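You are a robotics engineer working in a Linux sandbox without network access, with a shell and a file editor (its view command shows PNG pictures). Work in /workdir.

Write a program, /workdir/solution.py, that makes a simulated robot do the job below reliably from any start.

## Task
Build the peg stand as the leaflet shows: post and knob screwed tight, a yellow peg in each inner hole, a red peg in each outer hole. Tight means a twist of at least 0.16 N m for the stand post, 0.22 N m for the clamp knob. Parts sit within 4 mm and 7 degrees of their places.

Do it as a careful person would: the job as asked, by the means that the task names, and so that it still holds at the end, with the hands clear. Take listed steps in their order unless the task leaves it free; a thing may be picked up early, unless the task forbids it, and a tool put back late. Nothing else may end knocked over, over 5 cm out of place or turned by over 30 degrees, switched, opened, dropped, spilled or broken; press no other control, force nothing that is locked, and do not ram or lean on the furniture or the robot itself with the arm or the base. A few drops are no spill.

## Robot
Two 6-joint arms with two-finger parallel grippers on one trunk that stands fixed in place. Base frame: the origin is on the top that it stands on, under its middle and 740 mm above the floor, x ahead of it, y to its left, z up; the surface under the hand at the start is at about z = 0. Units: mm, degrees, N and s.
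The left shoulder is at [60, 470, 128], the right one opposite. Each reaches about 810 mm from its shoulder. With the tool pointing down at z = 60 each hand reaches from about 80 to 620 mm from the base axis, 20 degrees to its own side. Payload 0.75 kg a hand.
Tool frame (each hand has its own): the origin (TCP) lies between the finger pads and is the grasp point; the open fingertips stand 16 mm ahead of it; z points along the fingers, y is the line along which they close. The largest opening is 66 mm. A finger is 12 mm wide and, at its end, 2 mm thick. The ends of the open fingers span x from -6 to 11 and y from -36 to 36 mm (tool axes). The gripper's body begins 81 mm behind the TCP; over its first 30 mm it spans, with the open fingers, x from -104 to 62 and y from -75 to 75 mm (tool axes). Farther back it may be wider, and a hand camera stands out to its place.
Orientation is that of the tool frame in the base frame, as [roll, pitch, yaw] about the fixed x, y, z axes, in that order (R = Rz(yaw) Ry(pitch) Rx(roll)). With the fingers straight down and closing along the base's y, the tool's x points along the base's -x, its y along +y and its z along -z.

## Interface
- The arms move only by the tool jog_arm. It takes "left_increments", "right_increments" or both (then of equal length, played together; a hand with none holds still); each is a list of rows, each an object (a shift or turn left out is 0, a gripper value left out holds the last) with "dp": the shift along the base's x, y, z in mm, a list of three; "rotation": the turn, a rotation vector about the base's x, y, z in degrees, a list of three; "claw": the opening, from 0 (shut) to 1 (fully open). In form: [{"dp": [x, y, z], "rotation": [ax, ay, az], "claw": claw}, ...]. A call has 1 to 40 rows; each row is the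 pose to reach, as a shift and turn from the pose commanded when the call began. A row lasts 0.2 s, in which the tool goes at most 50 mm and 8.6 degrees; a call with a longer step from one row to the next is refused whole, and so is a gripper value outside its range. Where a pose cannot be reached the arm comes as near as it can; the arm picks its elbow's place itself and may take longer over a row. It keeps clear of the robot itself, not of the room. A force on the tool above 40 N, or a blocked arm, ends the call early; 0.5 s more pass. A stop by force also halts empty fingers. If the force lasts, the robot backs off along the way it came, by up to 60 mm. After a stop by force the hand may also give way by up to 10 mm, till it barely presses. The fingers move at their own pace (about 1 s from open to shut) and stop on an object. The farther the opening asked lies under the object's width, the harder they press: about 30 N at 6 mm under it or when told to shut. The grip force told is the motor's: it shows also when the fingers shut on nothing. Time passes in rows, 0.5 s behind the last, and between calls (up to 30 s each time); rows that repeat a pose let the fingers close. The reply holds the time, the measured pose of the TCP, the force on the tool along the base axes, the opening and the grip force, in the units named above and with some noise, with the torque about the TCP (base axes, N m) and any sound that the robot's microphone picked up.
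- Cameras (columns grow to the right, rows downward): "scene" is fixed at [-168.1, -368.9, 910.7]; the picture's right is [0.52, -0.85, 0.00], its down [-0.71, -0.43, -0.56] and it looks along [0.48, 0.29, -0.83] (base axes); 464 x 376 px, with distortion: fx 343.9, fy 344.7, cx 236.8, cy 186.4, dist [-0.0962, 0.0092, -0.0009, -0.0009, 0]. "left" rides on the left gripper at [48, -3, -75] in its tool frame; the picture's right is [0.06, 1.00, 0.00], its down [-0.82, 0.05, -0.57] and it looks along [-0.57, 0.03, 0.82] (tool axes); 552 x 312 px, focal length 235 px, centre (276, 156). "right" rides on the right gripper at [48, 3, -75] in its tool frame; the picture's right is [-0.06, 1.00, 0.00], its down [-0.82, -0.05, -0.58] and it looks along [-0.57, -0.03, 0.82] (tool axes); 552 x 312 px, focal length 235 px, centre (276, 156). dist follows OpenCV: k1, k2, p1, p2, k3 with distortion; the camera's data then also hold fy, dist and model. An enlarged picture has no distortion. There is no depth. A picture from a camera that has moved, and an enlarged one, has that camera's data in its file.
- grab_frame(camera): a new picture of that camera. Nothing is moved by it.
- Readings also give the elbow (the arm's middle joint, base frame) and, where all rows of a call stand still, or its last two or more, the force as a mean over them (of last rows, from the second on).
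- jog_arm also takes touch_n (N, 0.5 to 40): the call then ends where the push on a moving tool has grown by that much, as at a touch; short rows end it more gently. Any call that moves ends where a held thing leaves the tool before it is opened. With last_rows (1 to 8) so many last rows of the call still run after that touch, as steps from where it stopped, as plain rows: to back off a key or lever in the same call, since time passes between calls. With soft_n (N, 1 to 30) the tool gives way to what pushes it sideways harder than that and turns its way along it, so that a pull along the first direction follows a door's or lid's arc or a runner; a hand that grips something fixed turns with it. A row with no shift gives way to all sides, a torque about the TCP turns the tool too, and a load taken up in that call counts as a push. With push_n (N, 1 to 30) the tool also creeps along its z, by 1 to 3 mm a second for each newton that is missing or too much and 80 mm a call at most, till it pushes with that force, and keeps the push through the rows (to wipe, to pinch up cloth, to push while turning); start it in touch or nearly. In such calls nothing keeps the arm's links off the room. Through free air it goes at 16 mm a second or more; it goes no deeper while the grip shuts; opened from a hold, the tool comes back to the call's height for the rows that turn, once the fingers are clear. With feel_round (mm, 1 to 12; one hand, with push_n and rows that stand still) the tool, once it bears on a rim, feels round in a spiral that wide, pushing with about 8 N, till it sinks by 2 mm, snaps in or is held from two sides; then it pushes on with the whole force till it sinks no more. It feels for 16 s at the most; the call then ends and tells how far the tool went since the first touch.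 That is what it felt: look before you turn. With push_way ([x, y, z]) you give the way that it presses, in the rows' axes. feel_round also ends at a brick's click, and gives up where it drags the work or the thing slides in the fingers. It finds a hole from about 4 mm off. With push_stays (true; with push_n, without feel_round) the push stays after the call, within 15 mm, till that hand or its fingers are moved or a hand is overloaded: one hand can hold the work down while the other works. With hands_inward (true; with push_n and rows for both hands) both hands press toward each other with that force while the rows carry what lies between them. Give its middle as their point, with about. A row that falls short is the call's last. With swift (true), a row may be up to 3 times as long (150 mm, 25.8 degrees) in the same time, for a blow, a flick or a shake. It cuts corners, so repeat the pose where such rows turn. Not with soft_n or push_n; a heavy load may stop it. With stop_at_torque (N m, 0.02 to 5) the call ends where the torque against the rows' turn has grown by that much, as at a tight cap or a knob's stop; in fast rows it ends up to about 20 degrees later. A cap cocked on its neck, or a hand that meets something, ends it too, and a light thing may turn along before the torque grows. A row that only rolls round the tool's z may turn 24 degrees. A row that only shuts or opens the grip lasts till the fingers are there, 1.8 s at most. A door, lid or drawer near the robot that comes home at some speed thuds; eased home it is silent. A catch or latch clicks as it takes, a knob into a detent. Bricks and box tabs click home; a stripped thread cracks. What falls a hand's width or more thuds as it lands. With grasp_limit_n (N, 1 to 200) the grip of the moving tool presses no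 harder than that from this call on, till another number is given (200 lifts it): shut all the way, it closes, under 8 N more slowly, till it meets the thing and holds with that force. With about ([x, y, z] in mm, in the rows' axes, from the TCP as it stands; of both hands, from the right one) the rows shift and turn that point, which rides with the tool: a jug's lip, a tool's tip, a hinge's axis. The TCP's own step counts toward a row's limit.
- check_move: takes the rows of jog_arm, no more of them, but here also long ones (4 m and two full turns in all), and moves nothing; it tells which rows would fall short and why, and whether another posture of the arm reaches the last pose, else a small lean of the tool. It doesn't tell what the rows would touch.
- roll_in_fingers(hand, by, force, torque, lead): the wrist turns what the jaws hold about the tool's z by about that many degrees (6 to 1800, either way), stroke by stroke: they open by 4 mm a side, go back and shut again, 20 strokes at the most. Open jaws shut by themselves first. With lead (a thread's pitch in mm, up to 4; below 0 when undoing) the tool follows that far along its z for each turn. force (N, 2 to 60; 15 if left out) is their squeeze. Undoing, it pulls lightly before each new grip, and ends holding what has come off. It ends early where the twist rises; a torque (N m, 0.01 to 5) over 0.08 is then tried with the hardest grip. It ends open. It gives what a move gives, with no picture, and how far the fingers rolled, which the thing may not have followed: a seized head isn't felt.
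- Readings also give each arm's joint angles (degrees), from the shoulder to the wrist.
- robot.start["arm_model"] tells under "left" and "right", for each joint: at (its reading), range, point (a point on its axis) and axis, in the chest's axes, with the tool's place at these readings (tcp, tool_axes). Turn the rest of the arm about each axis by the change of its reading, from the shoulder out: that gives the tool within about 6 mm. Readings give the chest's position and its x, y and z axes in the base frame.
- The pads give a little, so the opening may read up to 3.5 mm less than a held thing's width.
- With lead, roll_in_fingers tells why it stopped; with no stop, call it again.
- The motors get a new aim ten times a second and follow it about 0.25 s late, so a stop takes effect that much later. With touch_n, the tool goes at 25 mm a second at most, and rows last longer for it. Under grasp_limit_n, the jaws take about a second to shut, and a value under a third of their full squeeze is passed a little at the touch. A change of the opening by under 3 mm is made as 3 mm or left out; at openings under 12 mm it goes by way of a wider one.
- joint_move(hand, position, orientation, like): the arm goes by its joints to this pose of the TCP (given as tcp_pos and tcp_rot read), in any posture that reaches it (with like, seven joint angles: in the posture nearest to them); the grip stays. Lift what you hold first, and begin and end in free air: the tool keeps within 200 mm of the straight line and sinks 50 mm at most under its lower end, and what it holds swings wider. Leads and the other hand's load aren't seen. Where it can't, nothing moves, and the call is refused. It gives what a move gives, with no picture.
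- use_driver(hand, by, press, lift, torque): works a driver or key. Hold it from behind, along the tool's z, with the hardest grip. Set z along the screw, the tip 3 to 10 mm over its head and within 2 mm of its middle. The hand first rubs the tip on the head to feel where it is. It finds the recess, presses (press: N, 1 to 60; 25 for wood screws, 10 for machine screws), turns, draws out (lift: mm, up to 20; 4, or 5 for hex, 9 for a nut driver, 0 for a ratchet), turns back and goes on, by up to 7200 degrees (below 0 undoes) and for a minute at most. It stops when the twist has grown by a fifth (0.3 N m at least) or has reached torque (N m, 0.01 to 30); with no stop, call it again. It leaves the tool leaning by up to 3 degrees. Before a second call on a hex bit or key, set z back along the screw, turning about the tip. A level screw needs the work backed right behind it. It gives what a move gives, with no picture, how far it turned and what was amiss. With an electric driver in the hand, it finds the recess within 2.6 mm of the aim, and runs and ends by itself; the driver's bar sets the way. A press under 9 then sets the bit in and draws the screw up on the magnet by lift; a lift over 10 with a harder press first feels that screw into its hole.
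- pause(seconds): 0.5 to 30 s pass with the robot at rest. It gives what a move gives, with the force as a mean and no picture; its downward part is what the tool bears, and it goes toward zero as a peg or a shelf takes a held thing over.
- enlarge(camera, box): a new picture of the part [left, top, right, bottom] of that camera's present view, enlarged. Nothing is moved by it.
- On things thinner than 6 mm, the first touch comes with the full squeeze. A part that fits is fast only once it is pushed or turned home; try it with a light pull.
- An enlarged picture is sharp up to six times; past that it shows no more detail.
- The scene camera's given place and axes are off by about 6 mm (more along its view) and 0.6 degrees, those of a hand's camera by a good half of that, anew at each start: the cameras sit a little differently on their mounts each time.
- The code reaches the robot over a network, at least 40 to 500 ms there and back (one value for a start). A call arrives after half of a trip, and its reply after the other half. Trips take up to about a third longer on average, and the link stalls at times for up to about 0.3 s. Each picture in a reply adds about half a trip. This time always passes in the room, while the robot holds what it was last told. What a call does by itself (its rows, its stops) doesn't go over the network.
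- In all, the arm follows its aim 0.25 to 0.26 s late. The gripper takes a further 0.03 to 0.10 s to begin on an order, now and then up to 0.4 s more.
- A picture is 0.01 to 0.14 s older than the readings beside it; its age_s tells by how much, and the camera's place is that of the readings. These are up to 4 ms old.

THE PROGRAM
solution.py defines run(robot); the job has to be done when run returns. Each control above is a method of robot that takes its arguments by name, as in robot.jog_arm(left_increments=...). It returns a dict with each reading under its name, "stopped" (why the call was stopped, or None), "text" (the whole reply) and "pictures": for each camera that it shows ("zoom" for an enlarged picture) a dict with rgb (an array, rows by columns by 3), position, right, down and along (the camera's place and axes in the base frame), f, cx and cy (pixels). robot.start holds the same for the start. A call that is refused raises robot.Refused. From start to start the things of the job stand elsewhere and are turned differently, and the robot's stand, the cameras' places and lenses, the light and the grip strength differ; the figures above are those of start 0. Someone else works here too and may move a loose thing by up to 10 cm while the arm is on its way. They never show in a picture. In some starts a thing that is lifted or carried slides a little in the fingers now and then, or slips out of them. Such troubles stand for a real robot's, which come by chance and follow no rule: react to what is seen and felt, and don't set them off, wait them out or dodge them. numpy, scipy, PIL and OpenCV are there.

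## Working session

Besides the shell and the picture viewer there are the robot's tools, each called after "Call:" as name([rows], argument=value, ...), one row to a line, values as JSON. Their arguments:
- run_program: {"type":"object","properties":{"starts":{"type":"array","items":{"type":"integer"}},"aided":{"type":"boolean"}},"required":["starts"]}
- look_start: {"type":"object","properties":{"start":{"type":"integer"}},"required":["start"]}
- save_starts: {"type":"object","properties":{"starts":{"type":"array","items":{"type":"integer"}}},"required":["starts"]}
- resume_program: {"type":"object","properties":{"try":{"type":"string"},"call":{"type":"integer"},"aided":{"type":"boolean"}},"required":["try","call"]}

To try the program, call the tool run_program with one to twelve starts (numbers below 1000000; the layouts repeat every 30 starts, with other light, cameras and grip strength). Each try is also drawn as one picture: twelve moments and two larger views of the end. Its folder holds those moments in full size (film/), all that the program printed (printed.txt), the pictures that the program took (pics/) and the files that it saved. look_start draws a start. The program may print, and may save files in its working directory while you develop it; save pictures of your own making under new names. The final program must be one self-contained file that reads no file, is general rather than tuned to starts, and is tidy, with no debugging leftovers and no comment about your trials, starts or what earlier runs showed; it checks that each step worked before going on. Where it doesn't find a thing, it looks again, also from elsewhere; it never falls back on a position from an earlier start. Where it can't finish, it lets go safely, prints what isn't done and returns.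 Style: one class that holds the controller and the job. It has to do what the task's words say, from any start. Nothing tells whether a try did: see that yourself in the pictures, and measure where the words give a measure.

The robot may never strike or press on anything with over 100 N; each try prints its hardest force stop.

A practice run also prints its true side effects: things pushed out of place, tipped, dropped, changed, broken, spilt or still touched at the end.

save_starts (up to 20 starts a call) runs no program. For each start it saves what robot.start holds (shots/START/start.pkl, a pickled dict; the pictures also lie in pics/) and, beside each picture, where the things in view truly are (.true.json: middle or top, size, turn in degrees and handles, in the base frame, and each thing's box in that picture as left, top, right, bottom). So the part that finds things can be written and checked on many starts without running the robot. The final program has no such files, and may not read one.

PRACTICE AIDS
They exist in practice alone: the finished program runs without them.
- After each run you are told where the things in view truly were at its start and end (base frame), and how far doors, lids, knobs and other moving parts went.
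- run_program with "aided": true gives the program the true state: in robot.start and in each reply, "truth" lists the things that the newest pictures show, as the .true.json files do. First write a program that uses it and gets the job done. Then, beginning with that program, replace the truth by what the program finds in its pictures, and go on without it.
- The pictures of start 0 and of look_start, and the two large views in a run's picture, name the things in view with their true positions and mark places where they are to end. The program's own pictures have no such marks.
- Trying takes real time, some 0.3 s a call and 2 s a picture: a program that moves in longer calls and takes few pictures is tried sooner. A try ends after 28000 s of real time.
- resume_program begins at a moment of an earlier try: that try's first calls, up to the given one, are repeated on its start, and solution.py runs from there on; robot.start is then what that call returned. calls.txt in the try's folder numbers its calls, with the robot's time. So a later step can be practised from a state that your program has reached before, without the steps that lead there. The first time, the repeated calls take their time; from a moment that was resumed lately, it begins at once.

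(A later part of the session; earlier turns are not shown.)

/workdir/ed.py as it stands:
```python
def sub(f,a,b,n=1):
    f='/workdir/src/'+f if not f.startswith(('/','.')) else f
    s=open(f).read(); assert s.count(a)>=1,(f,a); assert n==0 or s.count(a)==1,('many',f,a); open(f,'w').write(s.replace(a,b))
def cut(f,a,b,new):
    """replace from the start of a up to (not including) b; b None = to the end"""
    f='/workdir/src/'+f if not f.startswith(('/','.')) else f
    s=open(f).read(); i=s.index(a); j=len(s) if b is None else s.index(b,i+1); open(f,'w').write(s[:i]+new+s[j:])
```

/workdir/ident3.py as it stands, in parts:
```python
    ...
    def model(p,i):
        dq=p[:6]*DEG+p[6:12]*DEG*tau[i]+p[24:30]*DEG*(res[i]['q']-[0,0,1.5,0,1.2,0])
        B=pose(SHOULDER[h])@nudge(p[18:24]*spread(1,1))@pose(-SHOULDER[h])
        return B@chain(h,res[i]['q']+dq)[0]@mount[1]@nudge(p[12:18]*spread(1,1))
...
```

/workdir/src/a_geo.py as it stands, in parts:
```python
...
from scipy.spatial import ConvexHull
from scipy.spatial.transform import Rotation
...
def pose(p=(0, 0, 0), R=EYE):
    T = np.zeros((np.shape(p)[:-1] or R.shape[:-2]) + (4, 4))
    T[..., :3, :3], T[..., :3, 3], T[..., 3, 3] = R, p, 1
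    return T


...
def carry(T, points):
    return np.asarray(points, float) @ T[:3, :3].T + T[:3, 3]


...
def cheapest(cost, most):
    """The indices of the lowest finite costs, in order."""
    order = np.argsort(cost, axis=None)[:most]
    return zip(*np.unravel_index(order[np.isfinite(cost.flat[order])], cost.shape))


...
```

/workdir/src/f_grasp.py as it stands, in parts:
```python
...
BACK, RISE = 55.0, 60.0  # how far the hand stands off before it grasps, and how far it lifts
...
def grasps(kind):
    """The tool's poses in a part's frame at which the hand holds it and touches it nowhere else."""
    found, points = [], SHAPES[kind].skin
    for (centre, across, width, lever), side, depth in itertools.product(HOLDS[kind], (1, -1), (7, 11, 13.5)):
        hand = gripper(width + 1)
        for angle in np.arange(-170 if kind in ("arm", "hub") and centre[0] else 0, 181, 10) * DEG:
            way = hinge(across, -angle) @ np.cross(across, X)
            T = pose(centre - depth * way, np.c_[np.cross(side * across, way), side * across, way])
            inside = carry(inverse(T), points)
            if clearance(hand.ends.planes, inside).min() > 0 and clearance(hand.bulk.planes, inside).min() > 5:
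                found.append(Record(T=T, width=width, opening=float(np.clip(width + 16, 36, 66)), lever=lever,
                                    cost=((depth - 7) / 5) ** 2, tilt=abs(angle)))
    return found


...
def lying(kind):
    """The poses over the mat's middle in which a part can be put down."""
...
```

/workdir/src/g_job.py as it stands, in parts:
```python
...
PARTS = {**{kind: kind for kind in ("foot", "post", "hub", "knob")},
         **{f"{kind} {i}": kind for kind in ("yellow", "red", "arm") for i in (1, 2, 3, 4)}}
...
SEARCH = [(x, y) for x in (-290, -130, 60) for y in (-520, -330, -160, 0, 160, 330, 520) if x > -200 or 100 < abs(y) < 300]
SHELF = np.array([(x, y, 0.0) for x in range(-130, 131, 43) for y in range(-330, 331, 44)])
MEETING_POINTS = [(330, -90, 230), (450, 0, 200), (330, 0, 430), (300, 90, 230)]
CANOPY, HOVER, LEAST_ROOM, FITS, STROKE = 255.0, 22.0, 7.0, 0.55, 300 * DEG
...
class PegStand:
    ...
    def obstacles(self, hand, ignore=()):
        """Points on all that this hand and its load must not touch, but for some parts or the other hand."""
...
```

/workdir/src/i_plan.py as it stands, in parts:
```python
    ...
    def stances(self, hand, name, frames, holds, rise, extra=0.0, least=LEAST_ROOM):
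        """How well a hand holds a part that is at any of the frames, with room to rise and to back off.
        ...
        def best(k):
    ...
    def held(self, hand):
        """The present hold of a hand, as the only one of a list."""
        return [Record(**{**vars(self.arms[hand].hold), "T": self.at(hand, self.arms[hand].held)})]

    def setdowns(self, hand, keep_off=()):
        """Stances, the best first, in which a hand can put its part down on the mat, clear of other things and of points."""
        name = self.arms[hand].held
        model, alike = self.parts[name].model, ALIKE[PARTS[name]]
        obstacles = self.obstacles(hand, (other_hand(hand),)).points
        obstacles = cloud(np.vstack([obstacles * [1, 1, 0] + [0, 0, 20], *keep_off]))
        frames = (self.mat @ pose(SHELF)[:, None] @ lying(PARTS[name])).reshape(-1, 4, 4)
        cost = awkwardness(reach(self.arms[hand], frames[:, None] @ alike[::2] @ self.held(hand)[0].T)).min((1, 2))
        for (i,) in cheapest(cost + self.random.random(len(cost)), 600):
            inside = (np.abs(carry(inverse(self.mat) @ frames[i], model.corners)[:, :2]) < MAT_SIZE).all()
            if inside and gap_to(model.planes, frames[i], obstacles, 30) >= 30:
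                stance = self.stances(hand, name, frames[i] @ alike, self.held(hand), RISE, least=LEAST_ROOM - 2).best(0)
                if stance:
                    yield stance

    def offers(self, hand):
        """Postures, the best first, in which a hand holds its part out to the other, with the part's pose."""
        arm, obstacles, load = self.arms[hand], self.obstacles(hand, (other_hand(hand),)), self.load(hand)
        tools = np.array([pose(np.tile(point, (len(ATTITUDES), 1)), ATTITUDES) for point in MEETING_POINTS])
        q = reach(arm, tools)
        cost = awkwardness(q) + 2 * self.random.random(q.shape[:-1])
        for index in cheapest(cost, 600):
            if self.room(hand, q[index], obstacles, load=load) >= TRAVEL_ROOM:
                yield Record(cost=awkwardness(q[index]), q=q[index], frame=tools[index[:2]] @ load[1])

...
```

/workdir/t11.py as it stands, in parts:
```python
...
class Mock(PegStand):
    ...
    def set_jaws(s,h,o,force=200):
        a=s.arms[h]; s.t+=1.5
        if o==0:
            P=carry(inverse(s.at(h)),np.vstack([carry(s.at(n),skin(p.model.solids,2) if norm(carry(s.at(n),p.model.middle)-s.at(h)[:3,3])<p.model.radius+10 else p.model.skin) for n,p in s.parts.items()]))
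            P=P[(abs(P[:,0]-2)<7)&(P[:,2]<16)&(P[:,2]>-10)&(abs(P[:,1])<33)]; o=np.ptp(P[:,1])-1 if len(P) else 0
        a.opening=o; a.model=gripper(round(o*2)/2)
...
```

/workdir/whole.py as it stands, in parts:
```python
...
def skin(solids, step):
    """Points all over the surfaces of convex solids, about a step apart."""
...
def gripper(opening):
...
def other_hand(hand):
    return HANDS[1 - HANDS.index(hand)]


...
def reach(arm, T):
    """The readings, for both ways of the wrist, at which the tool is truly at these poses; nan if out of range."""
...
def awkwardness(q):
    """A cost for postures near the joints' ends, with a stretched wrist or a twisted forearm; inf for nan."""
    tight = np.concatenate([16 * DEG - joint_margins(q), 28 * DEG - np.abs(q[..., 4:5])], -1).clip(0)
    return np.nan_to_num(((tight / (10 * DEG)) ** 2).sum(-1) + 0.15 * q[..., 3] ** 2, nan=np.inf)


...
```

```bash
cd /workdir; python - <<'EOF'
from ed import *
cut('i_plan.py','''        obstacles = self.obstacles(hand, (other_hand(hand),)).points''','    def offers(','''        points = carry(inverse(self.mat), np.vstack([self.obstacles(hand, (other_hand(hand),)).points, *keep_off]))
        frames = (pose(SHELF)[:, None] @ lying(PARTS[name])).reshape(-1, 4, 4)
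        outlines = np.einsum("nij,kj->nki", frames[:, :2, :3], model.skin[::1 + len(model.skin) // 80]) + frames[:, None, :2, 3]
        gaps = cKDTree(points[:, :2]).query(outlines, distance_upper_bound=35)[0].min(1).clip(0, 35)
        free = (gaps > 14) & (np.abs(outlines) < MAT_SIZE).all((1, 2))
        frames, crowding = self.mat @ frames[free], (35 - gaps[free]) / 10
        cost = awkwardness(reach(self.arms[hand], frames[:, None] @ alike[::2] @ self.held(hand)[0].T)).min((1, 2))
        for (i,) in cheapest(cost + crowding + 2 * self.random.random(len(cost)), 400):
            stance = self.stances(hand, name, frames[i] @ alike, self.held(hand), RISE, crowding[i], LEAST_ROOM - 2).best(0)
            if stance:
                yield stance

''')
sub('a_geo.py','import ConvexHull','import ConvexHull, cKDTree')
sub('g_job.py','for x in range(-130, 131, 43) for y in range(-330, 331, 44)','for x in range(-135, 136, 30) for y in range(-345, 346, 30)')
sub('f_grasp.py','hand = gripper(width + 1)','hand = gripper(width + 3.6)')
sub('f_grasp.py','inside).min() > 0 and','inside).min() > 1.3 and')
sub('./t11.py','(abs(P[:,0]-2)<7)&(P[:,2]<16)','(abs(P[:,0]-2)<5)&(P[:,2]<16)')
EOF
export OMP_NUM_THREADS=1; (python t11.py $(seq 0 13) > v/a.txt 2>&1 & python t11.py $(seq 14 29) > v/b.txt 2>&1; wait); cat v/a.txt v/b.txt | sed -e 's/P[lr][01]\.[0-9](t[0-9]*) >[01]\.[0-9] screw/P/; s/H[lr][01]\.[0-9](t[0-9]* w58) >[01]\.[0-9]/H/; s/K[lr][01]\.[0-9](t[0-9]* w32) >[01]\.[0-9] screw/K/; s/\. //g; s/pics [0-9]*//' | cut -c1-330
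```

```text
0 slide Al0.6(t0 w27) down slide P H Al0.0(t0 w27) >0.0 K slide | sim 1253  cpu 21
1 slide P H K slide | sim 1223  cpu 22
2 slide P H K !!no free way for the right hand@screw screw !!no free way for the right hand@screw screw !!no free way for the right hand@screw | sim 581  cpu 11
3 slide P H K slide Yr0.1(t50) !!no free way for the right hand@pick | sim 1252  cpu 27
4 slide P H Al0.0(t90 w11) >0.5 K slide | sim 1227  cpu 20
5 slide Pl0.4(t50) down slide P H Al1.2(t90 w11) >0.0 Al0.0(t90 w11) >0.0 Al0.1(t50 w27) down !!no free way for the left hand@insert >0.0 K !!no free way for the right hand@screw slide !!no free way for the right hand@insert | sim 1094  cpu 26
6 slide P H K slide !!no free way for the left hand@insert >0.2 !!no free way for the left hand@insert >0.2 !!no free way for the left hand@insert | sim 1031  cpu 25
7 slide P H Al0.2(t90 w11) >0.0 K slide | sim 1221  cpu 23
8 slide P H K slide !!no free way for the right hand@slide_stand slide | sim 1280  cpu 25
9 slide Pr0.0(t60) down slide Al0.0(t0 w27) !!no room to put the arm 2 down@slide_stand down slide Al0.9(t0 w27) !!no room to put the arm 2 down@slide_stand down slide Al0.9(t0 w27) !!no room to put the arm 2 down@slide_stand | sim 115  cpu 4
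10 slide P H K slide | sim 1215  cpu 22
11 slide Al0.0(t0 w27) down slide P H Ar0.8(t40 w27) down K slide | sim 1300  cpu 22
12 slide Hl0.0(t0 w17) down slide Al0.0(t0 w15) down slide P H Al0.7(t90 w11) >0.1 Al0.0(t10 w27) >0.2 K slide | sim 1308  cpu 20
13 slide Pr0.2(t50) down slide Al0.0(t0 w27) down slide P H !!cannot get hold of the arm 4@<module> !!cannot get hold of the arm 4@<module> !!cannot get hold of the arm 4@<module> | sim 323  cpu 6
14 slide Pr0.1(t50) down slide Al0.6(t0 w27) down slide P H Al1.0(t30 w27) >0.0 K !!no free way for the right hand@screw screw !!no free way for the right hand@screw screw !!no free way for the right hand@screw | sim 645  cpu 14
15 slide Al0.0(t0 w27) down slide P H Al0.8(t30 w27) >0.0 Al0.0(t0 w27) >0.6 K !!no free way for the right hand@screw screw !!no free way for the right hand@screw screw !!no free way for the right hand@screw | sim 587  cpu 14
16 slide Al0.4(t0 w27) down slide P H Ar0.9(t50 w27) Al0.2(t90 w11) !!no free way for the left hand@pick Al0.1(t90 w11) >0.3 Al0.9(t0 w27) !!no free way for the left hand@pick Al0.9(t0 w27) down K !!no free way for the right hand@screw | sim 676  cpu 24
17 slide Pl0.1(t50) down slide P H Al0.0(t10 w27) down K slide | sim 1274  cpu 28
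18 slide P H !!no free way for the left hand@insert >0.0 !!no free way for the left hand@insert >0.0 !!no free way for the left hand@insert | sim 483  cpu 12
19 slide !!cannot get hold of the arm 3@slide_stand slide !!cannot get hold of the arm 3@slide_stand slide !!cannot get hold of the arm 3@slide_stand | sim 0  cpu 0
20 slide Al0.0(t0 w27) down slide P H K !!no free way for the right hand@screw screw !!no free way for the right hand@screw slide Yr0.2(t50) !!no free way for the right hand@pick | sim 731  cpu 14
21 slide P H Al0.0(t90 w11) >0.0 K !!no free way for the right hand@screw screw !!no free way for the right hand@screw screw slide !!no free way for the right hand@insert | sim 1061  cpu 22
22 slide Hl0.0(t0 w17) down slide Al0.5(t0 w27) down slide P H Al0.1(t30 w27) >0.0 K slide Yr0.0(t40) !!no free way for the right hand@pick | sim 1338  cpu 22
23 slide Al0.3(t90 w11) down slide Al0.0(t0 w27) down slide P H Al0.0(t90 w11) >0.1 Al0.2(t50 w27) >0.2 K !!no free way for the right hand@screw screw slide | sim 1344  cpu 29
24 slide P Hl0.0(t30 w17) >0.0 K slide | sim 1250  cpu 21
26 slide Al0.6(t0 w27) down slide P H !!cannot get hold of the arm 4@<module> !!cannot get hold of the arm 4@<module> !!cannot get hold of the arm 4@<module> | sim 304  cpu 8
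```

```bash
cd /workdir && ls && wc -l src/*.py && cat src/a_geo.py src/b_shape.py
```

```text
__pycache__
an1.py
an2.py
an3.py
dev.py
devjob.py
ed.py
fing.py
geom.py
id1.py
id2.py
ident.pkl
ident.py
ident2.py
ident3.py
lay.py
lay2.py
lib.py
mock.py
mont.py
mt.py
obs.pkl
obs2.pkl
ortho.py
pics
replay.py
rp.py
runs
shapefit.py
shots
solution.py
src
start0
t1.py
t10.py
t11.py
t2.py
t3.py
t4.py
t5.py
t6.py
t7.py
t8.py
t9.py
v
whole.py
   120 src/a_geo.py
   176 src/b_shape.py
   141 src/c_vision.py
   145 src/d_kin.py
   183 src/e_world.py
   177 src/f_find.py
    73 src/f_grasp.py
   330 src/g_job.py
    81 src/h_job.py
   138 src/i_plan.py
   219 src/j_hand.py
   171 src/k_stand.py
  1954 total
import collections
import contextlib
import functools
import itertools
import math
from types import SimpleNamespace as Record

import cv2
import numpy as np
from numpy.linalg import inv as inverse
from scipy import ndimage
from scipy.optimize import linear_sum_assignment, linprog
from scipy.spatial import ConvexHull, cKDTree
from scipy.spatial.transform import Rotation

X, Y, Z = EYE = np.eye(3)
DEG = math.pi / 180


# ---------------------------------------------------------------- rigid motions (mm, radians)

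def unit(v):
    v = np.asarray(v, float)
    return v / (np.linalg.norm(v, axis=-1, keepdims=True) + 1e-12)


def norm(v):
    return float(np.linalg.norm(v))


def turn(vector):
    return cv2.Rodrigues(np.asarray(vector, float))[0]


def turn_vector(R):
    return Rotation.from_matrix(R[:3, :3]).as_rotvec()


def hinge(axis, angle):
    """Turns about one axis, for any array of angles."""
    K, angle = cross_matrix(axis), np.asarray(angle, float)[..., None, None]
    return EYE + np.sin(angle) * K + (1 - np.cos(angle)) * (K @ K)


def pose(p=(0, 0, 0), R=EYE):
    T = np.zeros((np.shape(p)[:-1] or R.shape[:-2]) + (4, 4))
    T[..., :3, :3], T[..., :3, 3], T[..., 3, 3] = R, p, 1
    return T


def spin(axis, angle, through=(0, 0, 0)):
    R = hinge(axis, angle)
    return pose(through - R @ through, R)


def carry(T, points):
    return np.asarray(points, float) @ T[:3, :3].T + T[:3, 3]


def shifted(T, by):
    return pose(T[..., :3, 3] + by, T[..., :3, :3])


def nudge(delta):
    return pose(delta[:3], turn(delta[3:]))


def cross_matrix(v):
    return np.array([[0, -v[2], v[1]], [v[2], 0, -v[0]], [-v[1], v[0], 0]])


def adjoint(T):
    A = np.zeros((6, 6))
    A[:3, :3] = A[3:, 3:] = T[:3, :3]
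    A[:3, 3:] = cross_matrix(T[:3, 3]) @ T[:3, :3]
    return A


def angle_between(a, b):
    return math.acos(np.clip(unit(a) @ unit(b), -1, 1))


def shortest_turn(a, b):
    axis = np.cross(a, b)
    if norm(axis) < 1e-9:
        axis = np.cross(a, X if abs(unit(a)[0]) < 0.9 else Y)
    return turn(unit(axis) * angle_between(a, b))


def bearing(v):
    return math.atan2(v[1], v[0])


def wrap(angle, period=2 * math.pi):
    return (angle + period / 2) % period - period / 2


def spread(mm, degrees):
    """Standard deviations of a pose: three shifts, then three turns."""
    return np.r_[np.broadcast_to(mm, 3), np.broadcast_to(degrees, 3) * DEG].astype(float)


def between(A, B, share):
    return pose(A[:3, 3] + share * (B[:3, 3] - A[:3, 3]), turn(share * turn_vector(B @ inverse(A))) @ A[:3, :3])


def gap_between(A, B):
    """How far two poses are apart: distance and angle."""
    return norm(B[:3, 3] - A[:3, 3]), norm(turn_vector(B @ inverse(A)))


def cheapest(cost, most):
    """The indices of the lowest finite costs, in order."""
    order = np.argsort(cost, axis=None)[:most]
    return zip(*np.unravel_index(order[np.isfinite(cost.flat[order])], cost.shape))


def pointing(azimuth, tilt=0.0, roll=0.0):
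    """A tool's axes: fingers down, then swung up by tilt toward the azimuth, and rolled about themselves."""
    return hinge(Z, azimuth) @ hinge(Y, math.pi - tilt) @ hinge(Z, roll)


# ---------------------------------------------------------------- solid models

def block(x0, x1, y0, y1, z0, z1):
    return np.array(list(itertools.product((x0, x1), (y0, y1), (z0, z1))), float)


def ring(radius, z, count, centre=(0, 0)):
    a = np.arange(count) * 2 * math.pi / count
    return np.c_[centre[0] + radius * np.cos(a), centre[1] + radius * np.sin(a), np.full(count, float(z))]


def faces(corners):
    """The planes n.p + d <= 0 that bound the convex hull of these points."""
    planes = ConvexHull(corners).equations
    return planes[np.unique(planes.round(4), axis=0, return_index=True)[1]]


def stack_faces(solids):
    planes = [faces(s) for s in solids]
    most = max(map(len, planes))
    return np.array([np.vstack([p, np.repeat(p[:1], most - len(p), 0)]) for p in planes], np.float32)


def clearance(planes, points):
    """How far each point lies outside the nearest solid (a lower bound; negative inside)."""
    points = np.asarray(points, np.float32)
    return (planes[..., :3] @ points.T + planes[..., 3:]).max(1).min(0)


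def ray_entry(planes, eye, points, shrink=0.0):
    """Where the rays from eye (0) through points (1) first enter a solid; inf where they miss."""
    slope = planes[..., :3] @ np.asarray(points - eye, np.float32).T
    slope[slope == 0] = 1e-9
    t = -(planes[..., :3] @ np.asarray(eye, np.float32) + planes[..., 3] + np.float32(shrink))[..., None] / slope
    enter = np.where(slope < 0, t, -np.inf).max(1)
    leave = np.where(slope > 0, t, np.inf).min(1)
    return np.where((enter < leave) & (leave > 0), enter, np.inf).min(0)


def block_edges(blocks, pockets):
    """Points and directions along the real creases of a union of blocks less pockets."""
    solid = stack_faces(blocks)
    hollow = stack_faces(pockets) if pockets else None
    points, ways = [], []
    for corners in blocks + pockets:
        for i, j in itertools.combinations(range(8), 2):
            if i ^ j not in (1, 2, 4):
                continue
            a, b = corners[i], corners[j]
            count = max(2, int(norm(b - a)))
            p = a + np.outer((np.arange(count) + 0.5) / count, b - a)
            u, v = (unit(corners[i ^ bit] - a) for bit in (1, 2, 4) if bit != i ^ j)
            filled = 0
            for su, sv in itertools.product((-0.05, 0.05), repeat=2):
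                probe = p + su * u + sv * v
                inside = clearance(solid, probe) < 0
                filled = filled + (inside if hollow is None else inside & (clearance(hollow, probe) > 0))
            points.append(p[filled % 2 == 1])
            ways.append(np.tile(unit(b - a), (len(points[-1]), 1)))
    return points, ways


def skin(solids, step):
    """Points all over the surfaces of convex solids, about a step apart."""
    points = []
    for corners in solids:
        for triangle in corners[ConvexHull(corners).simplices]:
            count = 1 + int(np.linalg.norm(triangle - np.roll(triangle, 1, 0), axis=1).max() / (0.7 * step))
            weights = np.array([(i, j, count - i - j) for i in range(count + 1) for j in range(count + 1 - i)])
            points.append(weights @ triangle / count)
    points = np.vstack([*solids, *points])
    return points[np.unique((points / step).round(), axis=0, return_index=True)[1]]


def body(solids):
    """A thing made of convex solids."""
    corners = np.vstack(solids)
    return Record(solids=solids, planes=stack_faces(solids), corners=corners,
                  middle=(corners.min(0) + corners.max(0)) / 2, radius=norm(np.ptp(corners, axis=0)) / 2)


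def shape(tint, profile=(), blocks=(), pockets=(), circles=(), slack=0.12):
    """A body with edges, made of blocks, a turned profile of (radius, z) about its z axis, and marked circles."""
    blocks, pockets = list(blocks), list(pockets)
    drums = [(a, b) for a, b in zip(profile, profile[1:]) if b[1] > a[1]]
    points, ways = block_edges(blocks, pockets) if blocks else ([], [])
    for radius, z, *centre in [*profile, *circles]:
        centre = np.array(centre or (0, 0))
        points.append(ring(radius, z, max(12, int(6.3 * radius)), centre))
        ways.append(unit(np.cross(Z, points[-1] - [*centre, z])))
    model = body(blocks + [np.vstack([ring(*a, 20), ring(*b, 20)]) for a, b in drums])
    model.tint, model.drums, model.points, model.ways = np.float32(tint), drums, np.vstack(points), np.vstack(ways)
    model.slack = slack
    return model


GREEN, WHITE, RED, YELLOW = (-1, 1, 0), (0.2, 0.3, 0.5), (1, -1, 0), (0.5, 0.5, -1)
WOOD, BLACK = (1, 0, -0.7), (-0.33,) * 3
QUARTERS = [spin(Z, k * math.pi / 2) for k in range(4)]
PEG_PROFILE = [(5, 0), (7, 5), (7, 42.4), (8.25, 42.4), (8.25, 48.3), (12.5, 61.6), (12.5, 72.2), (9.2, 76)]
SHAPES = {
    "foot": shape(GREEN, [(85, 0), (85, 12), (24, 12), (12, 26), (3.6, 26), (3.6, 40)],
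                  circles=[(85, 21.7), (81, 21.7)]),
    "post": shape(WHITE, [(11, 0), (11, 192), (16, 198), (16, 200), (3, 200), (3, 245), (2.2, 246)]),
    "hub": shape(GREEN, [(10.4, 21.6), (10.4, 34)], circles=[(4.4, 34), (4.4, 0)],
                 blocks=[carry(Q, block(-29, 29, -8.5, 8.5, 0, 22)) for Q in QUARTERS[:2]],
                 pockets=[carry(Q, block(11.8, 25.4, -5.4, 5.4, 4, 22)) for Q in QUARTERS]),
    "knob": shape(GREEN, [(24.2, 0.2), (24.2, 4.1), (15.9, 4.1), (15.9, 19.6)], circles=[(4.2, 19.6), (4.2, 0.2)]),
    "arm": shape(WHITE, circles=[(8.9, z, x, 0) for z in (-0.3, -11.6) for x in (63, 115)],
                 blocks=[block(33, 133, -13.5, 13.5, -11.6, -0.3), block(0, 33, -7.4, 7.4, -11.6, -0.3),
                         block(0, 12.9, -5.1, 5.1, -29.6, -11.6)]),
    "red": shape(RED, PEG_PROFILE),
    "yellow": shape(YELLOW, PEG_PROFILE),
}
for _model in SHAPES.values():
    _model.skin = np.vstack([skin(_model.solids, max(5.0, _model.radius / 16)), _model.points[::5]])

PALM = [block(-36, 36, -75, 75, -135, -81), block(-104, -36, -28, 28, -135, -81), block(30, 62, -16, 16, -112, -66),
        block(-36, 36, -36, 36, -235, -135)]
FOREARM_BODY, UPPER_ARM_BODY = body([block(-36, 36, -36, 36, -20, 300)]), body([block(-40, 50, -40, 40, -40, 330)])
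FOREARM_BODY.skin = skin(FOREARM_BODY.solids, 15.0)
TRUNK = body([np.vstack([ring(45, 0, 12), ring(45, 500, 12, (-60, 0))]),
              *(np.vstack([ring(95, 0, 12, (60, y)), ring(70, 170, 12, (60, y))]) for y in (-470, 470))])
MAT_TOP, CELL, ELBOW_RADIUS = 8.0, 30.0, 55.0

# The workplace in the frame of the mat: what is fixed on the mat, what stands round it, and the walls.
MAT_SIZE, TABLE_SIZE = np.array([170.5, 380.5]), np.array([410.0, 680.0])
MAT = shape((-1, 0.3, 0.3), blocks=[block(*np.outer(MAT_SIZE, (-1, 1)).flat, 0, MAT_TOP - 0.5)], slack=1.5)
RAILS = [shape(WOOD, blocks=[block(-150, 69.5, y - 5, y + 5, MAT_TOP, 29.5)], slack=1.0) for y in (202, 278.5)]
RACKS = [shape(WOOD, blocks=[block(x - 15, x + 15, -354, -172, MAT_TOP, 54)], slack=1.0) for x in (-57.7, -122.5)]
CHOCK = body([block(55, 65, -170, -160, MAT_TOP, 24)])
LEAFLET = body([np.array([(x, y, z) for x, z in ((185, 0), (245, 285), (400, 285), (400, 0)) for y in (-10, 420)], float)])
CLOTH = body([block(-140, 90, 440, 650, 0, 120)])


def taper(opening, side, sections):
    """A piece of one finger in the tool's frame, from its cross sections {z: (x range, y range past the opening)}."""
    return np.array([[sections[z][0][i], side * (opening / 2 + sections[z][1][j]), z]
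                     for i in (0, 1) for j in (0, 1) for z in sections])


@functools.lru_cache(maxsize=None)
def gripper(opening):
    """The models of a hand at this opening: its fingers' ends with their edges, the rest, and all of it."""
    tip, middle, root = ((-3.0, 7.0), (-0.1, 1.55)), ((-24, 19), (5.8, 28.5)), ((-28, 26), (3, 40))
    fingers = [taper(opening, side, {-44: middle, 16: tip}) for side in (1, -1)]
    tips = [shape(BLACK, blocks=[finger]) for finger in fingers]
    for model in tips:
        shown = model.points[:, 2] > -25
        model.points, model.ways = model.points[shown], model.ways[shown]
    roots = [taper(opening, side, {-81: root, -42: (middle[0], root[1])}) for side in (1, -1)]
    return Record(tips=tips, ends=body(fingers), bulk=body(roots + PALM), fingers=body(fingers + roots),
                  body=body(fingers + roots + PALM))


@functools.lru_cache(maxsize=None)
def gripper_skin(opening):
    return skin(gripper(opening).body.solids, 10.0)


def cloud(points):
    """Points sorted into cells, so that the far ones can be passed over."""
    cells = np.floor(points / CELL).astype(int)
    _, first, cell = np.unique(cells @ [1, 1000, 1000000], return_index=True, return_inverse=True)
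    return Record(points=points, cell=cell, centres=(cells[first] + 0.5) * CELL)


def gap_to(planes, T, obstacles, limit):
    """The clearance, up to a limit, between solids at T and a cloud."""
    back = inverse(T)
    near = clearance(planes, carry(back, obstacles.centres)) < limit + 0.87 * CELL
    if not near.any():
        return limit
    return min(limit, float(clearance(planes, carry(back, obstacles.points[near[obstacles.cell]])).min()))
```

```bash
cd /workdir && cat src/d_kin.py src/e_world.py src/f_grasp.py
```

```text
# ---------------------------------------------------------------- the arms

HANDS = ("left", "right")
SHOULDER = {"left": np.array([60.0, 470.0, 128.0]), "right": np.array([60.0, -470.0, 128.0])}
MIRROR = {"left": np.array([-1, 1, 1, -1, 1, -1]), "right": np.ones(6)}
UPPER_ARM, FOREARM, HAND_LENGTH = np.array([59.55, 0.0, 300.0]), 300.0, 199.7
LINKS = np.array([0 * Z, UPPER_ARM, FOREARM * Z, 0 * Z, 0 * Z, HAND_LENGTH * Z])
JOINT_AXES = np.array([Z, Y, Y, Z, Y, Z])
JOINT_CROSS = np.array([cross_matrix(axis) for axis in JOINT_AXES])
BORNE = np.array([0.8, 0.75, 0.9]) * (np.arange(6)[:, None] <= [1, 2, 5])  # kg of upper arm, forearm and hand on each joint
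HAND_WEIGHT_AT = np.array([-8.0, 0.0, -115.0, 1.0])
JOINT_RANGE = np.array([[-172, 172], [-101, 68], [20, 175], [-172, 172], [-103, 124], [-172, 172]]) * DEG
FRICTION = np.array([0.36, 0.55, 0.45, 0.18, 0.12, 0.36]) * DEG
GIVE = np.array([0.6, 0.15, 0.14, 0.9, 0.55, 0]) * DEG  # how far a joint gives for each N m
# What the readings don't know: joint offsets, flex for each N m, the base's pose, and a rest that changes on the way.
ARM_ERRORS = np.r_[np.array([2, 1.5, 2, 4, 3, 2, 0.08, 0.2, 0.4, 0.4]) * DEG, spread((6, 4, 2), (0.3, 0.5, 0.3)),
                   spread(0.7, 0.12)]
LEVERS = np.array([450, 450, 350, 170, 200, 90])  # about how far (mm) the hand sweeps for a radian of each joint
TRAVEL_ROOM = 22.0
ATTITUDES = pointing(*np.mgrid[0:360:15, 10:120:12, 0:360:30].reshape(3, -1) * DEG)
CLEAR_SIGHT = unit([-0.33, 0, 1])  # the line from a hand's camera (tool axes) that is farthest from the fingers


def other_hand(hand):
    return HANDS[1 - HANDS.index(hand)]


def chain(hand, q):
    """For joint angles q (or arrays of them): the tool's pose, a point on each joint's axis, and the axes."""
    sin, cos = np.sin(q)[..., None, None], np.cos(q)[..., None, None]
    turns = EYE + sin * JOINT_CROSS + (1 - cos) * (JOINT_CROSS @ JOINT_CROSS)
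    R, p = EYE, SHOULDER[hand]
    points, axes = np.empty((2, *q.shape, 3))
    for i in range(6):
        points[..., i, :], axes[..., i, :] = p, R @ JOINT_AXES[i]
        R = R @ turns[..., i, :, :]
        p = p + R @ LINKS[i]
    return pose(p, R), points, axes


def link_poses(hand, q):
    """The poses of the upper arm and the forearm, with z along them."""
    _, points, axes = chain(hand, q)
    ways = unit(points[2:4] - points[1:3])
    return [pose(p, np.c_[cross_matrix(axes[1]) @ way, axes[1], way]) for p, way in zip(points[1:3], ways)]


def postures(hand, T):
    """The joint angles (elbow up; both ways of the wrist) that give the tool these poses; nan if too far."""
    x, y, z = np.moveaxis(T[..., :3, 3] - HAND_LENGTH * T[..., :3, 2] - SHOULDER[hand], -1, 0)
    upper, kink, waist = norm(UPPER_ARM), math.atan2(UPPER_ARM[0], UPPER_ARM[2]), np.arctan2(y, x)
    bend = (x ** 2 + y ** 2 + z ** 2 - upper ** 2 - FOREARM ** 2) / (2 * upper * FOREARM)
    bend = np.arccos(np.where(np.abs(bend) < 1, bend, np.nan))
    lean = np.arctan2(np.hypot(x, y), z) - np.arctan2(FOREARM * np.sin(bend), upper + FOREARM * np.cos(bend))
    R = hinge(Y, -lean - bend) @ hinge(Z, -waist) @ T[..., :3, :3]
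    return np.stack([np.stack([waist, lean - kink, bend + kink, np.arctan2(s * R[..., 1, 2], s * R[..., 0, 2]),
                               s * np.arccos(R[..., 2, 2].clip(-1, 1)), np.arctan2(s * R[..., 2, 1], -s * R[..., 2, 0])], -1)
                     for s in (1, -1)], -2)


def gravity_moments(tool, points, axes):
    """The moment (N m) of the arm's own weight about each joint."""
    centres = np.concatenate([(points[..., 1:3, :] + points[..., 2:4, :]) / 2, (tool @ HAND_WEIGHT_AT)[..., None, :3]], -2)
    levers = BORNE @ centres - BORNE.sum(1)[:, None] * points
    return (axes[..., 1] * levers[..., 0] - axes[..., 0] * levers[..., 1]) * 9.81e-3


def friction(hand, q):
    """How far each joint trails its command when it moves: more for the two that bear the arm's weight."""
    load = np.abs(gravity_moments(*chain(hand, q))[1:3]) / [5.0, 3.2]
    return FRICTION * np.r_[1, 0.45 + 0.55 * load, 1, 1, 1]


def joint_command(hand, q, lag):
    """The pose to command so that the joints come to rest at q, each trailing by lag."""
    return chain(hand, q + lag - GIVE * gravity_moments(*chain(hand, q)))[0]


def strain(hand, q, force):
    """By how much the joints' commands must lead for the tool to press with this force."""
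    tool, points, axes = chain(hand, q)
    return GIVE * (np.cross(axes, tool[:3, 3] - points) @ force) / 1000


def sharpen(hand, q, told):
    """Joint readings made finer with the reading of the tool's pose."""
    tool, points, axes = chain(hand, q)
    per_mm = 0.3 * DEG
    rows = np.vstack([np.cross(axes, tool[:3, 3] - points).T * per_mm, axes.T, np.eye(6)])
    miss = np.r_[(told[:3, 3] - tool[:3, 3]) * per_mm, turn_vector(told @ inverse(tool)), np.zeros(6)]
    return q + np.linalg.lstsq(rows, miss, rcond=None)[0]


def joint_effects(hand, q):
    return np.c_[np.eye(6), np.diag(gravity_moments(*chain(hand, q)))[:, 1:5]]


def true_tool(arm, errors, q=None):
    """The tool's true pose at the readings q, and the twists by which the arm's errors move it."""
    effects = arm.effects if q is None else joint_effects(arm.hand, q)
    tool, points, axes = chain(arm.hand, (arm.q if q is None else q) + effects @ errors[:10])
    shoulder = pose(SHOULDER[arm.hand])
    T = shoulder @ nudge(errors[10:16]) @ inverse(shoulder) @ tool @ arm.residue
    T = pose(T[:3, 3] + errors[16:19], turn(errors[19:]) @ T[:3, :3])
    return T, np.c_[np.vstack([np.cross(points, axes).T, axes.T]) @ effects, adjoint(shoulder), adjoint(pose(T[:3, 3]))]


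def reach(arm, T):
    """The readings, for both ways of the wrist, at which the tool is truly at these poses; nan if out of range."""
    shoulder = pose(SHOULDER[arm.hand])
    T = pose(T[..., :3, 3] - arm.errors[16:19], turn(-arm.errors[19:]) @ T[..., :3, :3])
    q = postures(arm.hand, shoulder @ inverse(shoulder @ nudge(arm.errors[10:16])) @ T @ inverse(arm.residue))
    q = wrap(q - arm.errors[:6] - gravity_moments(*chain(arm.hand, q)) * np.r_[0, arm.errors[6:10], 0])
    return np.where((joint_margins(q) > 2 * DEG).all(-1, keepdims=True), q, np.nan)


def joint_margins(q):
    return np.minimum(q - JOINT_RANGE[:, 0], JOINT_RANGE[:, 1] - q)


def awkwardness(q):
    """A cost for postures near the joints' ends, with a stretched wrist or a twisted forearm; inf for nan."""
    tight = np.concatenate([16 * DEG - joint_margins(q), 28 * DEG - np.abs(q[..., 4:5])], -1).clip(0)
    return np.nan_to_num(((tight / (10 * DEG)) ** 2).sum(-1) + 0.15 * q[..., 3] ** 2, nan=np.inf)


def nearest(arm, T, start):
    """The readings nearest to start at which the tool is at T, or None."""
    return min((q for q in reach(arm, T) if np.isfinite(q).all()), key=lambda q: norm(q - start), default=None)


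def edge_toward(arm, T, start):
    """Readings close to start at which the tool is as nearly at T as can be, and by how much (mm) it misses."""
    q, weights = start, np.r_[np.ones(3), np.full(3, 100.0)]
    for _ in range(5):
        tool, twists = true_tool(arm, arm.errors, q)
        rows = weights[:, None] * (adjoint(pose(-tool[:3, 3])) @ twists[:, :6])
        miss = weights * np.r_[T[:3, 3] - tool[:3, 3], turn_vector(T @ inverse(tool))]
        step = np.linalg.solve(rows.T @ rows + 4 * np.eye(6), rows.T @ miss + 4 * (start - q))
        q = np.clip(q + step.clip(-0.3, 0.3), *(JOINT_RANGE + [-2 * DEG, 2 * DEG]).T)
        if np.abs(step).max() < 1e-4:
            break
    return q, norm(miss)


# ---------------------------------------------------------------- the estimate of where everything is
# A tree of frames (hands, cameras, parts) with one covariance over all their errors.

def reserve(world, sd):
    at = slice(len(world.cov), len(world.cov) + len(sd))
    world.cov = np.pad(world.cov, (0, len(sd)))
    world.cov[at, at] = np.diag(np.square(sd))
    return at


def put(world, name, parent, T, sd, model=None):
    """Starts the estimate of a frame afresh at T in its parent's frame; sd is in its own axes."""
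    node = world.nodes.get(name)
    if node is None:
        node = world.nodes[name] = Record(at=reserve(world, sd), model=model, hand=None)
    node.parent, node.T = parent, T
    world.cov[node.at], world.cov[:, node.at] = 0, 0
    world.cov[node.at, node.at] = np.diag(np.square(sd))
    return node


def locate(world, name, delta=None, known=None):
    """A frame's pose with the errors delta, and how a change of these moves it (as a twist in the base frame)."""
    size = len(world.cov)
    if name is None:
        return np.eye(4), np.zeros((6, size))
    if known is not None and name in known:
        return known[name]
    node = world.nodes[name]
    own = np.zeros(node.at.stop - node.at.start) if delta is None else delta[node.at]
    if node.hand:
        G = np.zeros((6, size))
        T, G[:, node.at] = true_tool(node, node.errors + own)
    else:
        above, G = locate(world, node.parent, delta, known)
        T, G = above @ node.T @ nudge(own), G.copy()
        G[:, node.at] += adjoint(T)
    if known is not None:
        known[name] = T, G
    return T, G


def where(world, name, within=None):
    T = locate(world, name)[0]
    return T if within is None else inverse(locate(world, within)[0]) @ T


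def fade(world, arm, travel):
    """Forgets that part of an arm's error which changes as its joints travel."""
    at, kept = slice(arm.at.stop - 6, arm.at.stop), math.exp(-travel / (50 * DEG))
    arm.errors[-6:] *= kept
    world.cov[at] *= kept
    world.cov[:, at] *= kept
    world.cov[at, at] += np.diag(ARM_ERRORS[-6:] ** 2) * (1 - kept ** 2)


def loosen(world, name, sd, frame=None):
    """Admits that a frame may have moved by sd: in the given frame, else about its middle in the base's axes."""
    node, T = world.nodes[name], where(world, name)
    A = adjoint(inverse(T) @ (pose(carry(T, node.model.middle)) if frame is None else frame))
    world.cov[node.at, node.at] += (A * np.square(sd)) @ A.T


def hand_over(world, name, parent):
    """Lets a frame ride on another parent from now on, keeping what is known of it."""
    node = world.nodes[name]
    (T, G), (above, G_above) = locate(world, name), locate(world, parent)
    change = np.eye(len(world.cov))
    change[node.at] = adjoint(inverse(T)) @ (G - G_above)
    world.cov = change @ world.cov @ change.T
    node.parent, node.T = parent, inverse(above) @ T


def doubt(world, name, within, point=(0, 0, 0)):
    """The covariance of a frame's point and turn against another frame, in the base's axes."""
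    T, G = locate(world, name)
    J = adjoint(pose(-carry(T, point))) @ (G - locate(world, within)[1])
    return J @ world.cov @ J.T


def absorb(world, delta, cov):
    world.cov = (cov + cov.T) / 2
    for node in world.nodes.values():
        if node.hand:
            node.errors = node.errors + delta[node.at]
        else:
            node.T = node.T @ nudge(delta[node.at])


def correct(world, rows, misses, sd):
    """One linear measurement: rows @ errors = misses, within sd."""
    gain = world.cov @ rows.T @ np.linalg.inv(rows @ world.cov @ rows.T + np.diag(np.square(sd)))
    absorb(world, gain @ misses, world.cov - gain @ rows @ world.cov)


def relative(world, sight, delta, known):
    """A sighted part's pose in the camera's frame, and how the errors move it there."""
    (C, G_camera), (T, G) = (locate(world, n, delta, known) for n in (sight.view.camera, sight.name))
    return inverse(C) @ T, adjoint(inverse(C)) @ (G - G_camera)


def find_edges(world, sight, delta, known):
    T, J = relative(world, sight, delta, known)
    to_camera = inverse(known[sight.view.camera][0])
    middle, near = carry(T, sight.model.middle), []
    for owner, model, place in sight.view.screens:
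        if owner != sight.name or model is not sight.model:
            S = to_camera @ locate(world, owner, delta, known)[0] @ place
            centre = carry(S, model.middle)
            foot = middle * np.clip(centre @ middle / (middle @ middle), 0, 1)
            if norm(centre - foot) < model.radius + sight.model.radius * norm(foot) / norm(middle):
                near.append((model.planes, S))
    sight.edges = visible_edges(sight.view, sight.model, T, near)
    return T, J


def pixel_rows(view, seen):
    """How the pixel of a point moves with a twist in the camera's frame."""
    push = np.c_[np.eye(2), -seen[:2] / seen[2]] * view.f / seen[2]
    return np.c_[push, push @ cross_matrix(-seen)]


def pixel_doubt(sight, T, J, cov):
    rows = pixel_rows(sight.view, carry(T, sight.edges.points.mean(0))) @ J
    return rows, rows @ cov @ rows.T


def sighting(view, name, model):
    return Record(view=view, name=name, model=model, quality=0.0, edges=None)


def rough_fit(world, sights):
    """Slides each part into its place in the picture, the least doubtful first."""
    delta, cov, waiting = np.zeros(len(world.cov)), world.cov, []
    known = {}
    for sight in sights:
        T, J = find_edges(world, sight, delta, known)
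        if sight.edges is not None:
            sight.doubt = math.sqrt(np.trace(pixel_doubt(sight, T, J, cov)[1]))
            waiting.append((sight.doubt / (np.ptp(sight.edges.pixels, axis=0).min() + 5) / sight.edges.share, sight))
    waiting = [sight for _, sight in sorted(waiting, key=lambda pair: pair[0])]
    for sight in waiting:
        if sight.doubt < 2.5:
            continue
        T, J = find_edges(world, sight, delta, {})
        if sight.edges is None:
            continue
        rows, flat = pixel_doubt(sight, T, J, cov)
        if np.trace(flat) > 2.5 ** 2:
            normals = sight.edges.normals
            noise = 2.0 ** 2 * np.linalg.inv(normals.T @ normals / len(normals) + 1e-3 * np.eye(2))
            gain = cov @ rows.T @ np.linalg.inv(flat + noise)
            delta, cov = delta + gain @ best_slide(sight.view, [sight.edges], flat), cov - gain @ rows @ cov
    return delta, waiting


def fit(world, sights, least=0.55):
    """Fits the parts' edges in the pictures. Gives the errors, their covariance and how surprising they are."""
    delta, sights = rough_fit(world, sights)
    size = len(world.cov)
    information, pull = np.zeros((size, size)), np.zeros(size)
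    for reach, blurs, floor in ((9, (4.5, 3.2, 2.3), 0), (6, (2.2, 1.7, 1.3), 0), (4, (1.2, 1.0), 0.8 * least),
                                (3, (0.9, 0.9), least)):
        known = {}
        for sight in sights:
            find_edges(world, sight, delta, known)
            sight.quality = 0.0
        sights = [s for s in sights if s.edges is not None]
        for sight in sights:
            trace_edges(sight.view, sight.edges, reach)
        for blur in blurs:
            information, pull, known = np.zeros((size, size)), np.zeros(size), {}
            for sight in sights:
                T, J = relative(world, sight, delta, known)
                H, g, sight.quality = edge_equations(sight.view, sight.edges, T, blur)
                if sight.quality >= floor:
                    information += J.T @ H @ J
                    pull += J.T @ g
            pull = np.linalg.solve(np.eye(size) + information @ world.cov, pull + information @ delta)
            delta = world.cov @ pull
    return delta, np.linalg.solve(np.eye(size) + world.cov @ information, world.cov), float(delta @ pull)


# ---------------------------------------------------------------- grasps and seats

ROUND = spin(Z, np.arange(0, 360, 15) * DEG)
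ALIKE = {**dict.fromkeys(SHAPES, ROUND), "hub": np.array(QUARTERS), "arm": np.eye(4)[None]}  # turns that change nothing
# Where the pads may close: the point between them, the line along which they close, the width there, and a cost
# for putting the part in when it is held there.
PEG_HOLDS = [((0, 0, 67), Y, 25, 0)]
HOLDS = {"post": [((0, 0, z), Y, 22, abs(z - 105) / 60) for z in (75, 105, 135)],
         "hub": [((0, 0, 13), Y, 58, 0), ((-21, 0, 13), Y, 17, 0.8)],
         "knob": [((0, 0, 14), Y, 31.8, 0), ((0, 0, 2), Y, 48.4, 3)],
         "arm": [((21, 0, -6), Y, 14.8, 0), ((45, 0, -6), Y, 27, 0.8), ((89, 0, -6), Y, 27, 2.5),
                 ((43, 0, -6), Z, 11.3, 1), ((89, 0, -6), Z, 11.3, 2.5)],
         "red": PEG_HOLDS, "yellow": PEG_HOLDS}
GOOD_ENOUGH, TOO_DEAR = 5.5, 14.0  # costs of a move: up to which it is made with one grasp, and at all
BACK, RISE = 55.0, 60.0  # how far the hand stands off before it grasps, and how far it lifts


def seat(on, places, depth, play, pivot, rest=0.0, gap=0.0, tip=(0, 0, 0), aim=0.6):
    """How a part fits on another. Its tip, aimed that closely, sinks by depth; it is let go from a gap and rests
    that much above its place until it is screwed down; and it has some play about a pivot."""
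    return Record(on=on, places=places, depth=depth, play=spread(*play), pivot=np.array(pivot, float), rest=rest,
                  gap=gap, tip=np.array(tip, float), aim=aim)


SEATS = {"post": seat("foot", [pose(26.3 * Z)], 8.7, (0.3, (0.8, 0.8, 0)), 5 * Z, rest=5.0),
         "hub": seat("post", [pose(200 * Z)], 46.0, ((0.8, 0.8, 0.3), (0.7, 0.7, 4)), 0 * Z, gap=4.0),
         "arm": seat("hub", [Q @ pose([12.15, 0, 34]) for Q in QUARTERS], 18.0, ((0.4, 0.4, 0.8), (1.2, 2.5, 1.2)),
                     (6.5, 0, -20), tip=(6.5, 0, -29.6), aim=0.45),
         "knob": seat("post", [pose(234 * Z)], 4.3, (0.7, (2, 2, 0)), 0 * Z, rest=7.7),
         **{colour: seat("arm", [pose([x, 0, -50.6])], 50.3, (0.6, (3, 3, 0)), 50 * Z, gap=3.0, aim=0.9)
            for colour, x in (("yellow", 63), ("red", 115))}}
# What is screwed: the twist it needs (N m), the height of the TCP on it and its width there.
SCREWS = {"post": Record(twist=0.16, height=208.0, width=32.0), "knob": Record(twist=0.22, height=23.0, width=31.8)}


@functools.lru_cache(maxsize=None)
def grasps(kind):
    """The tool's poses in a part's frame at which the hand holds it and touches it nowhere else."""
    found, points = [], SHAPES[kind].skin
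    for (centre, across, width, lever), side, depth in itertools.product(HOLDS[kind], (1, -1), (7, 11, 13.5)):
        hand = gripper(width + 3.6)
        for angle in np.arange(-170 if kind in ("arm", "hub") and centre[0] else 0, 181, 10) * DEG:
            way = hinge(across, -angle) @ np.cross(across, X)
            T = pose(centre - depth * way, np.c_[np.cross(side * across, way), side * across, way])
            inside = carry(inverse(T), points)
            if clearance(hand.ends.planes, inside).min() > 1.3 and clearance(hand.bulk.planes, inside).min() > 5:
                found.append(Record(T=T, width=width, opening=float(np.clip(width + 16, 36, 66)), lever=lever,
                                    cost=((depth - 7) / 5) ** 2, tilt=abs(angle)))
    return found


@functools.lru_cache(maxsize=None)
def lying(kind):
    """The poses over the mat's middle in which a part can be put down."""
    model, found = SHAPES[kind], []
    for R, level, period in RESTS[kind] + [(LYING, 0, 360)] * (kind == "hub"):
        if level < 50 and not (kind == "arm" and 0.3 < abs(R[2, 1]) < 0.9):
            T = lay_down(model, pose(R=R) @ pose(-model.middle), [])
            found += list(spin(Z, np.arange(0, period, 30) * DEG) @ T)
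    return np.array(found)


def cheapest_hold(own, steps, limit=TOO_DEAR):
    """The cost and first stance of the best hold, each with its own cost, for all of the steps (see stances)."""
    bound, found = own + sum(step.bound for step in steps), None
    for (k,) in cheapest(bound, 80):
        if bound[k] > limit - 0.3:
            break
        if all(step.best(k) for step in steps) and own[k] + sum(step.best(k).cost for step in steps) < limit:
            limit, found = own[k] + sum(step.best(k).cost for step in steps), steps[0].best(k)
    return limit, found
```

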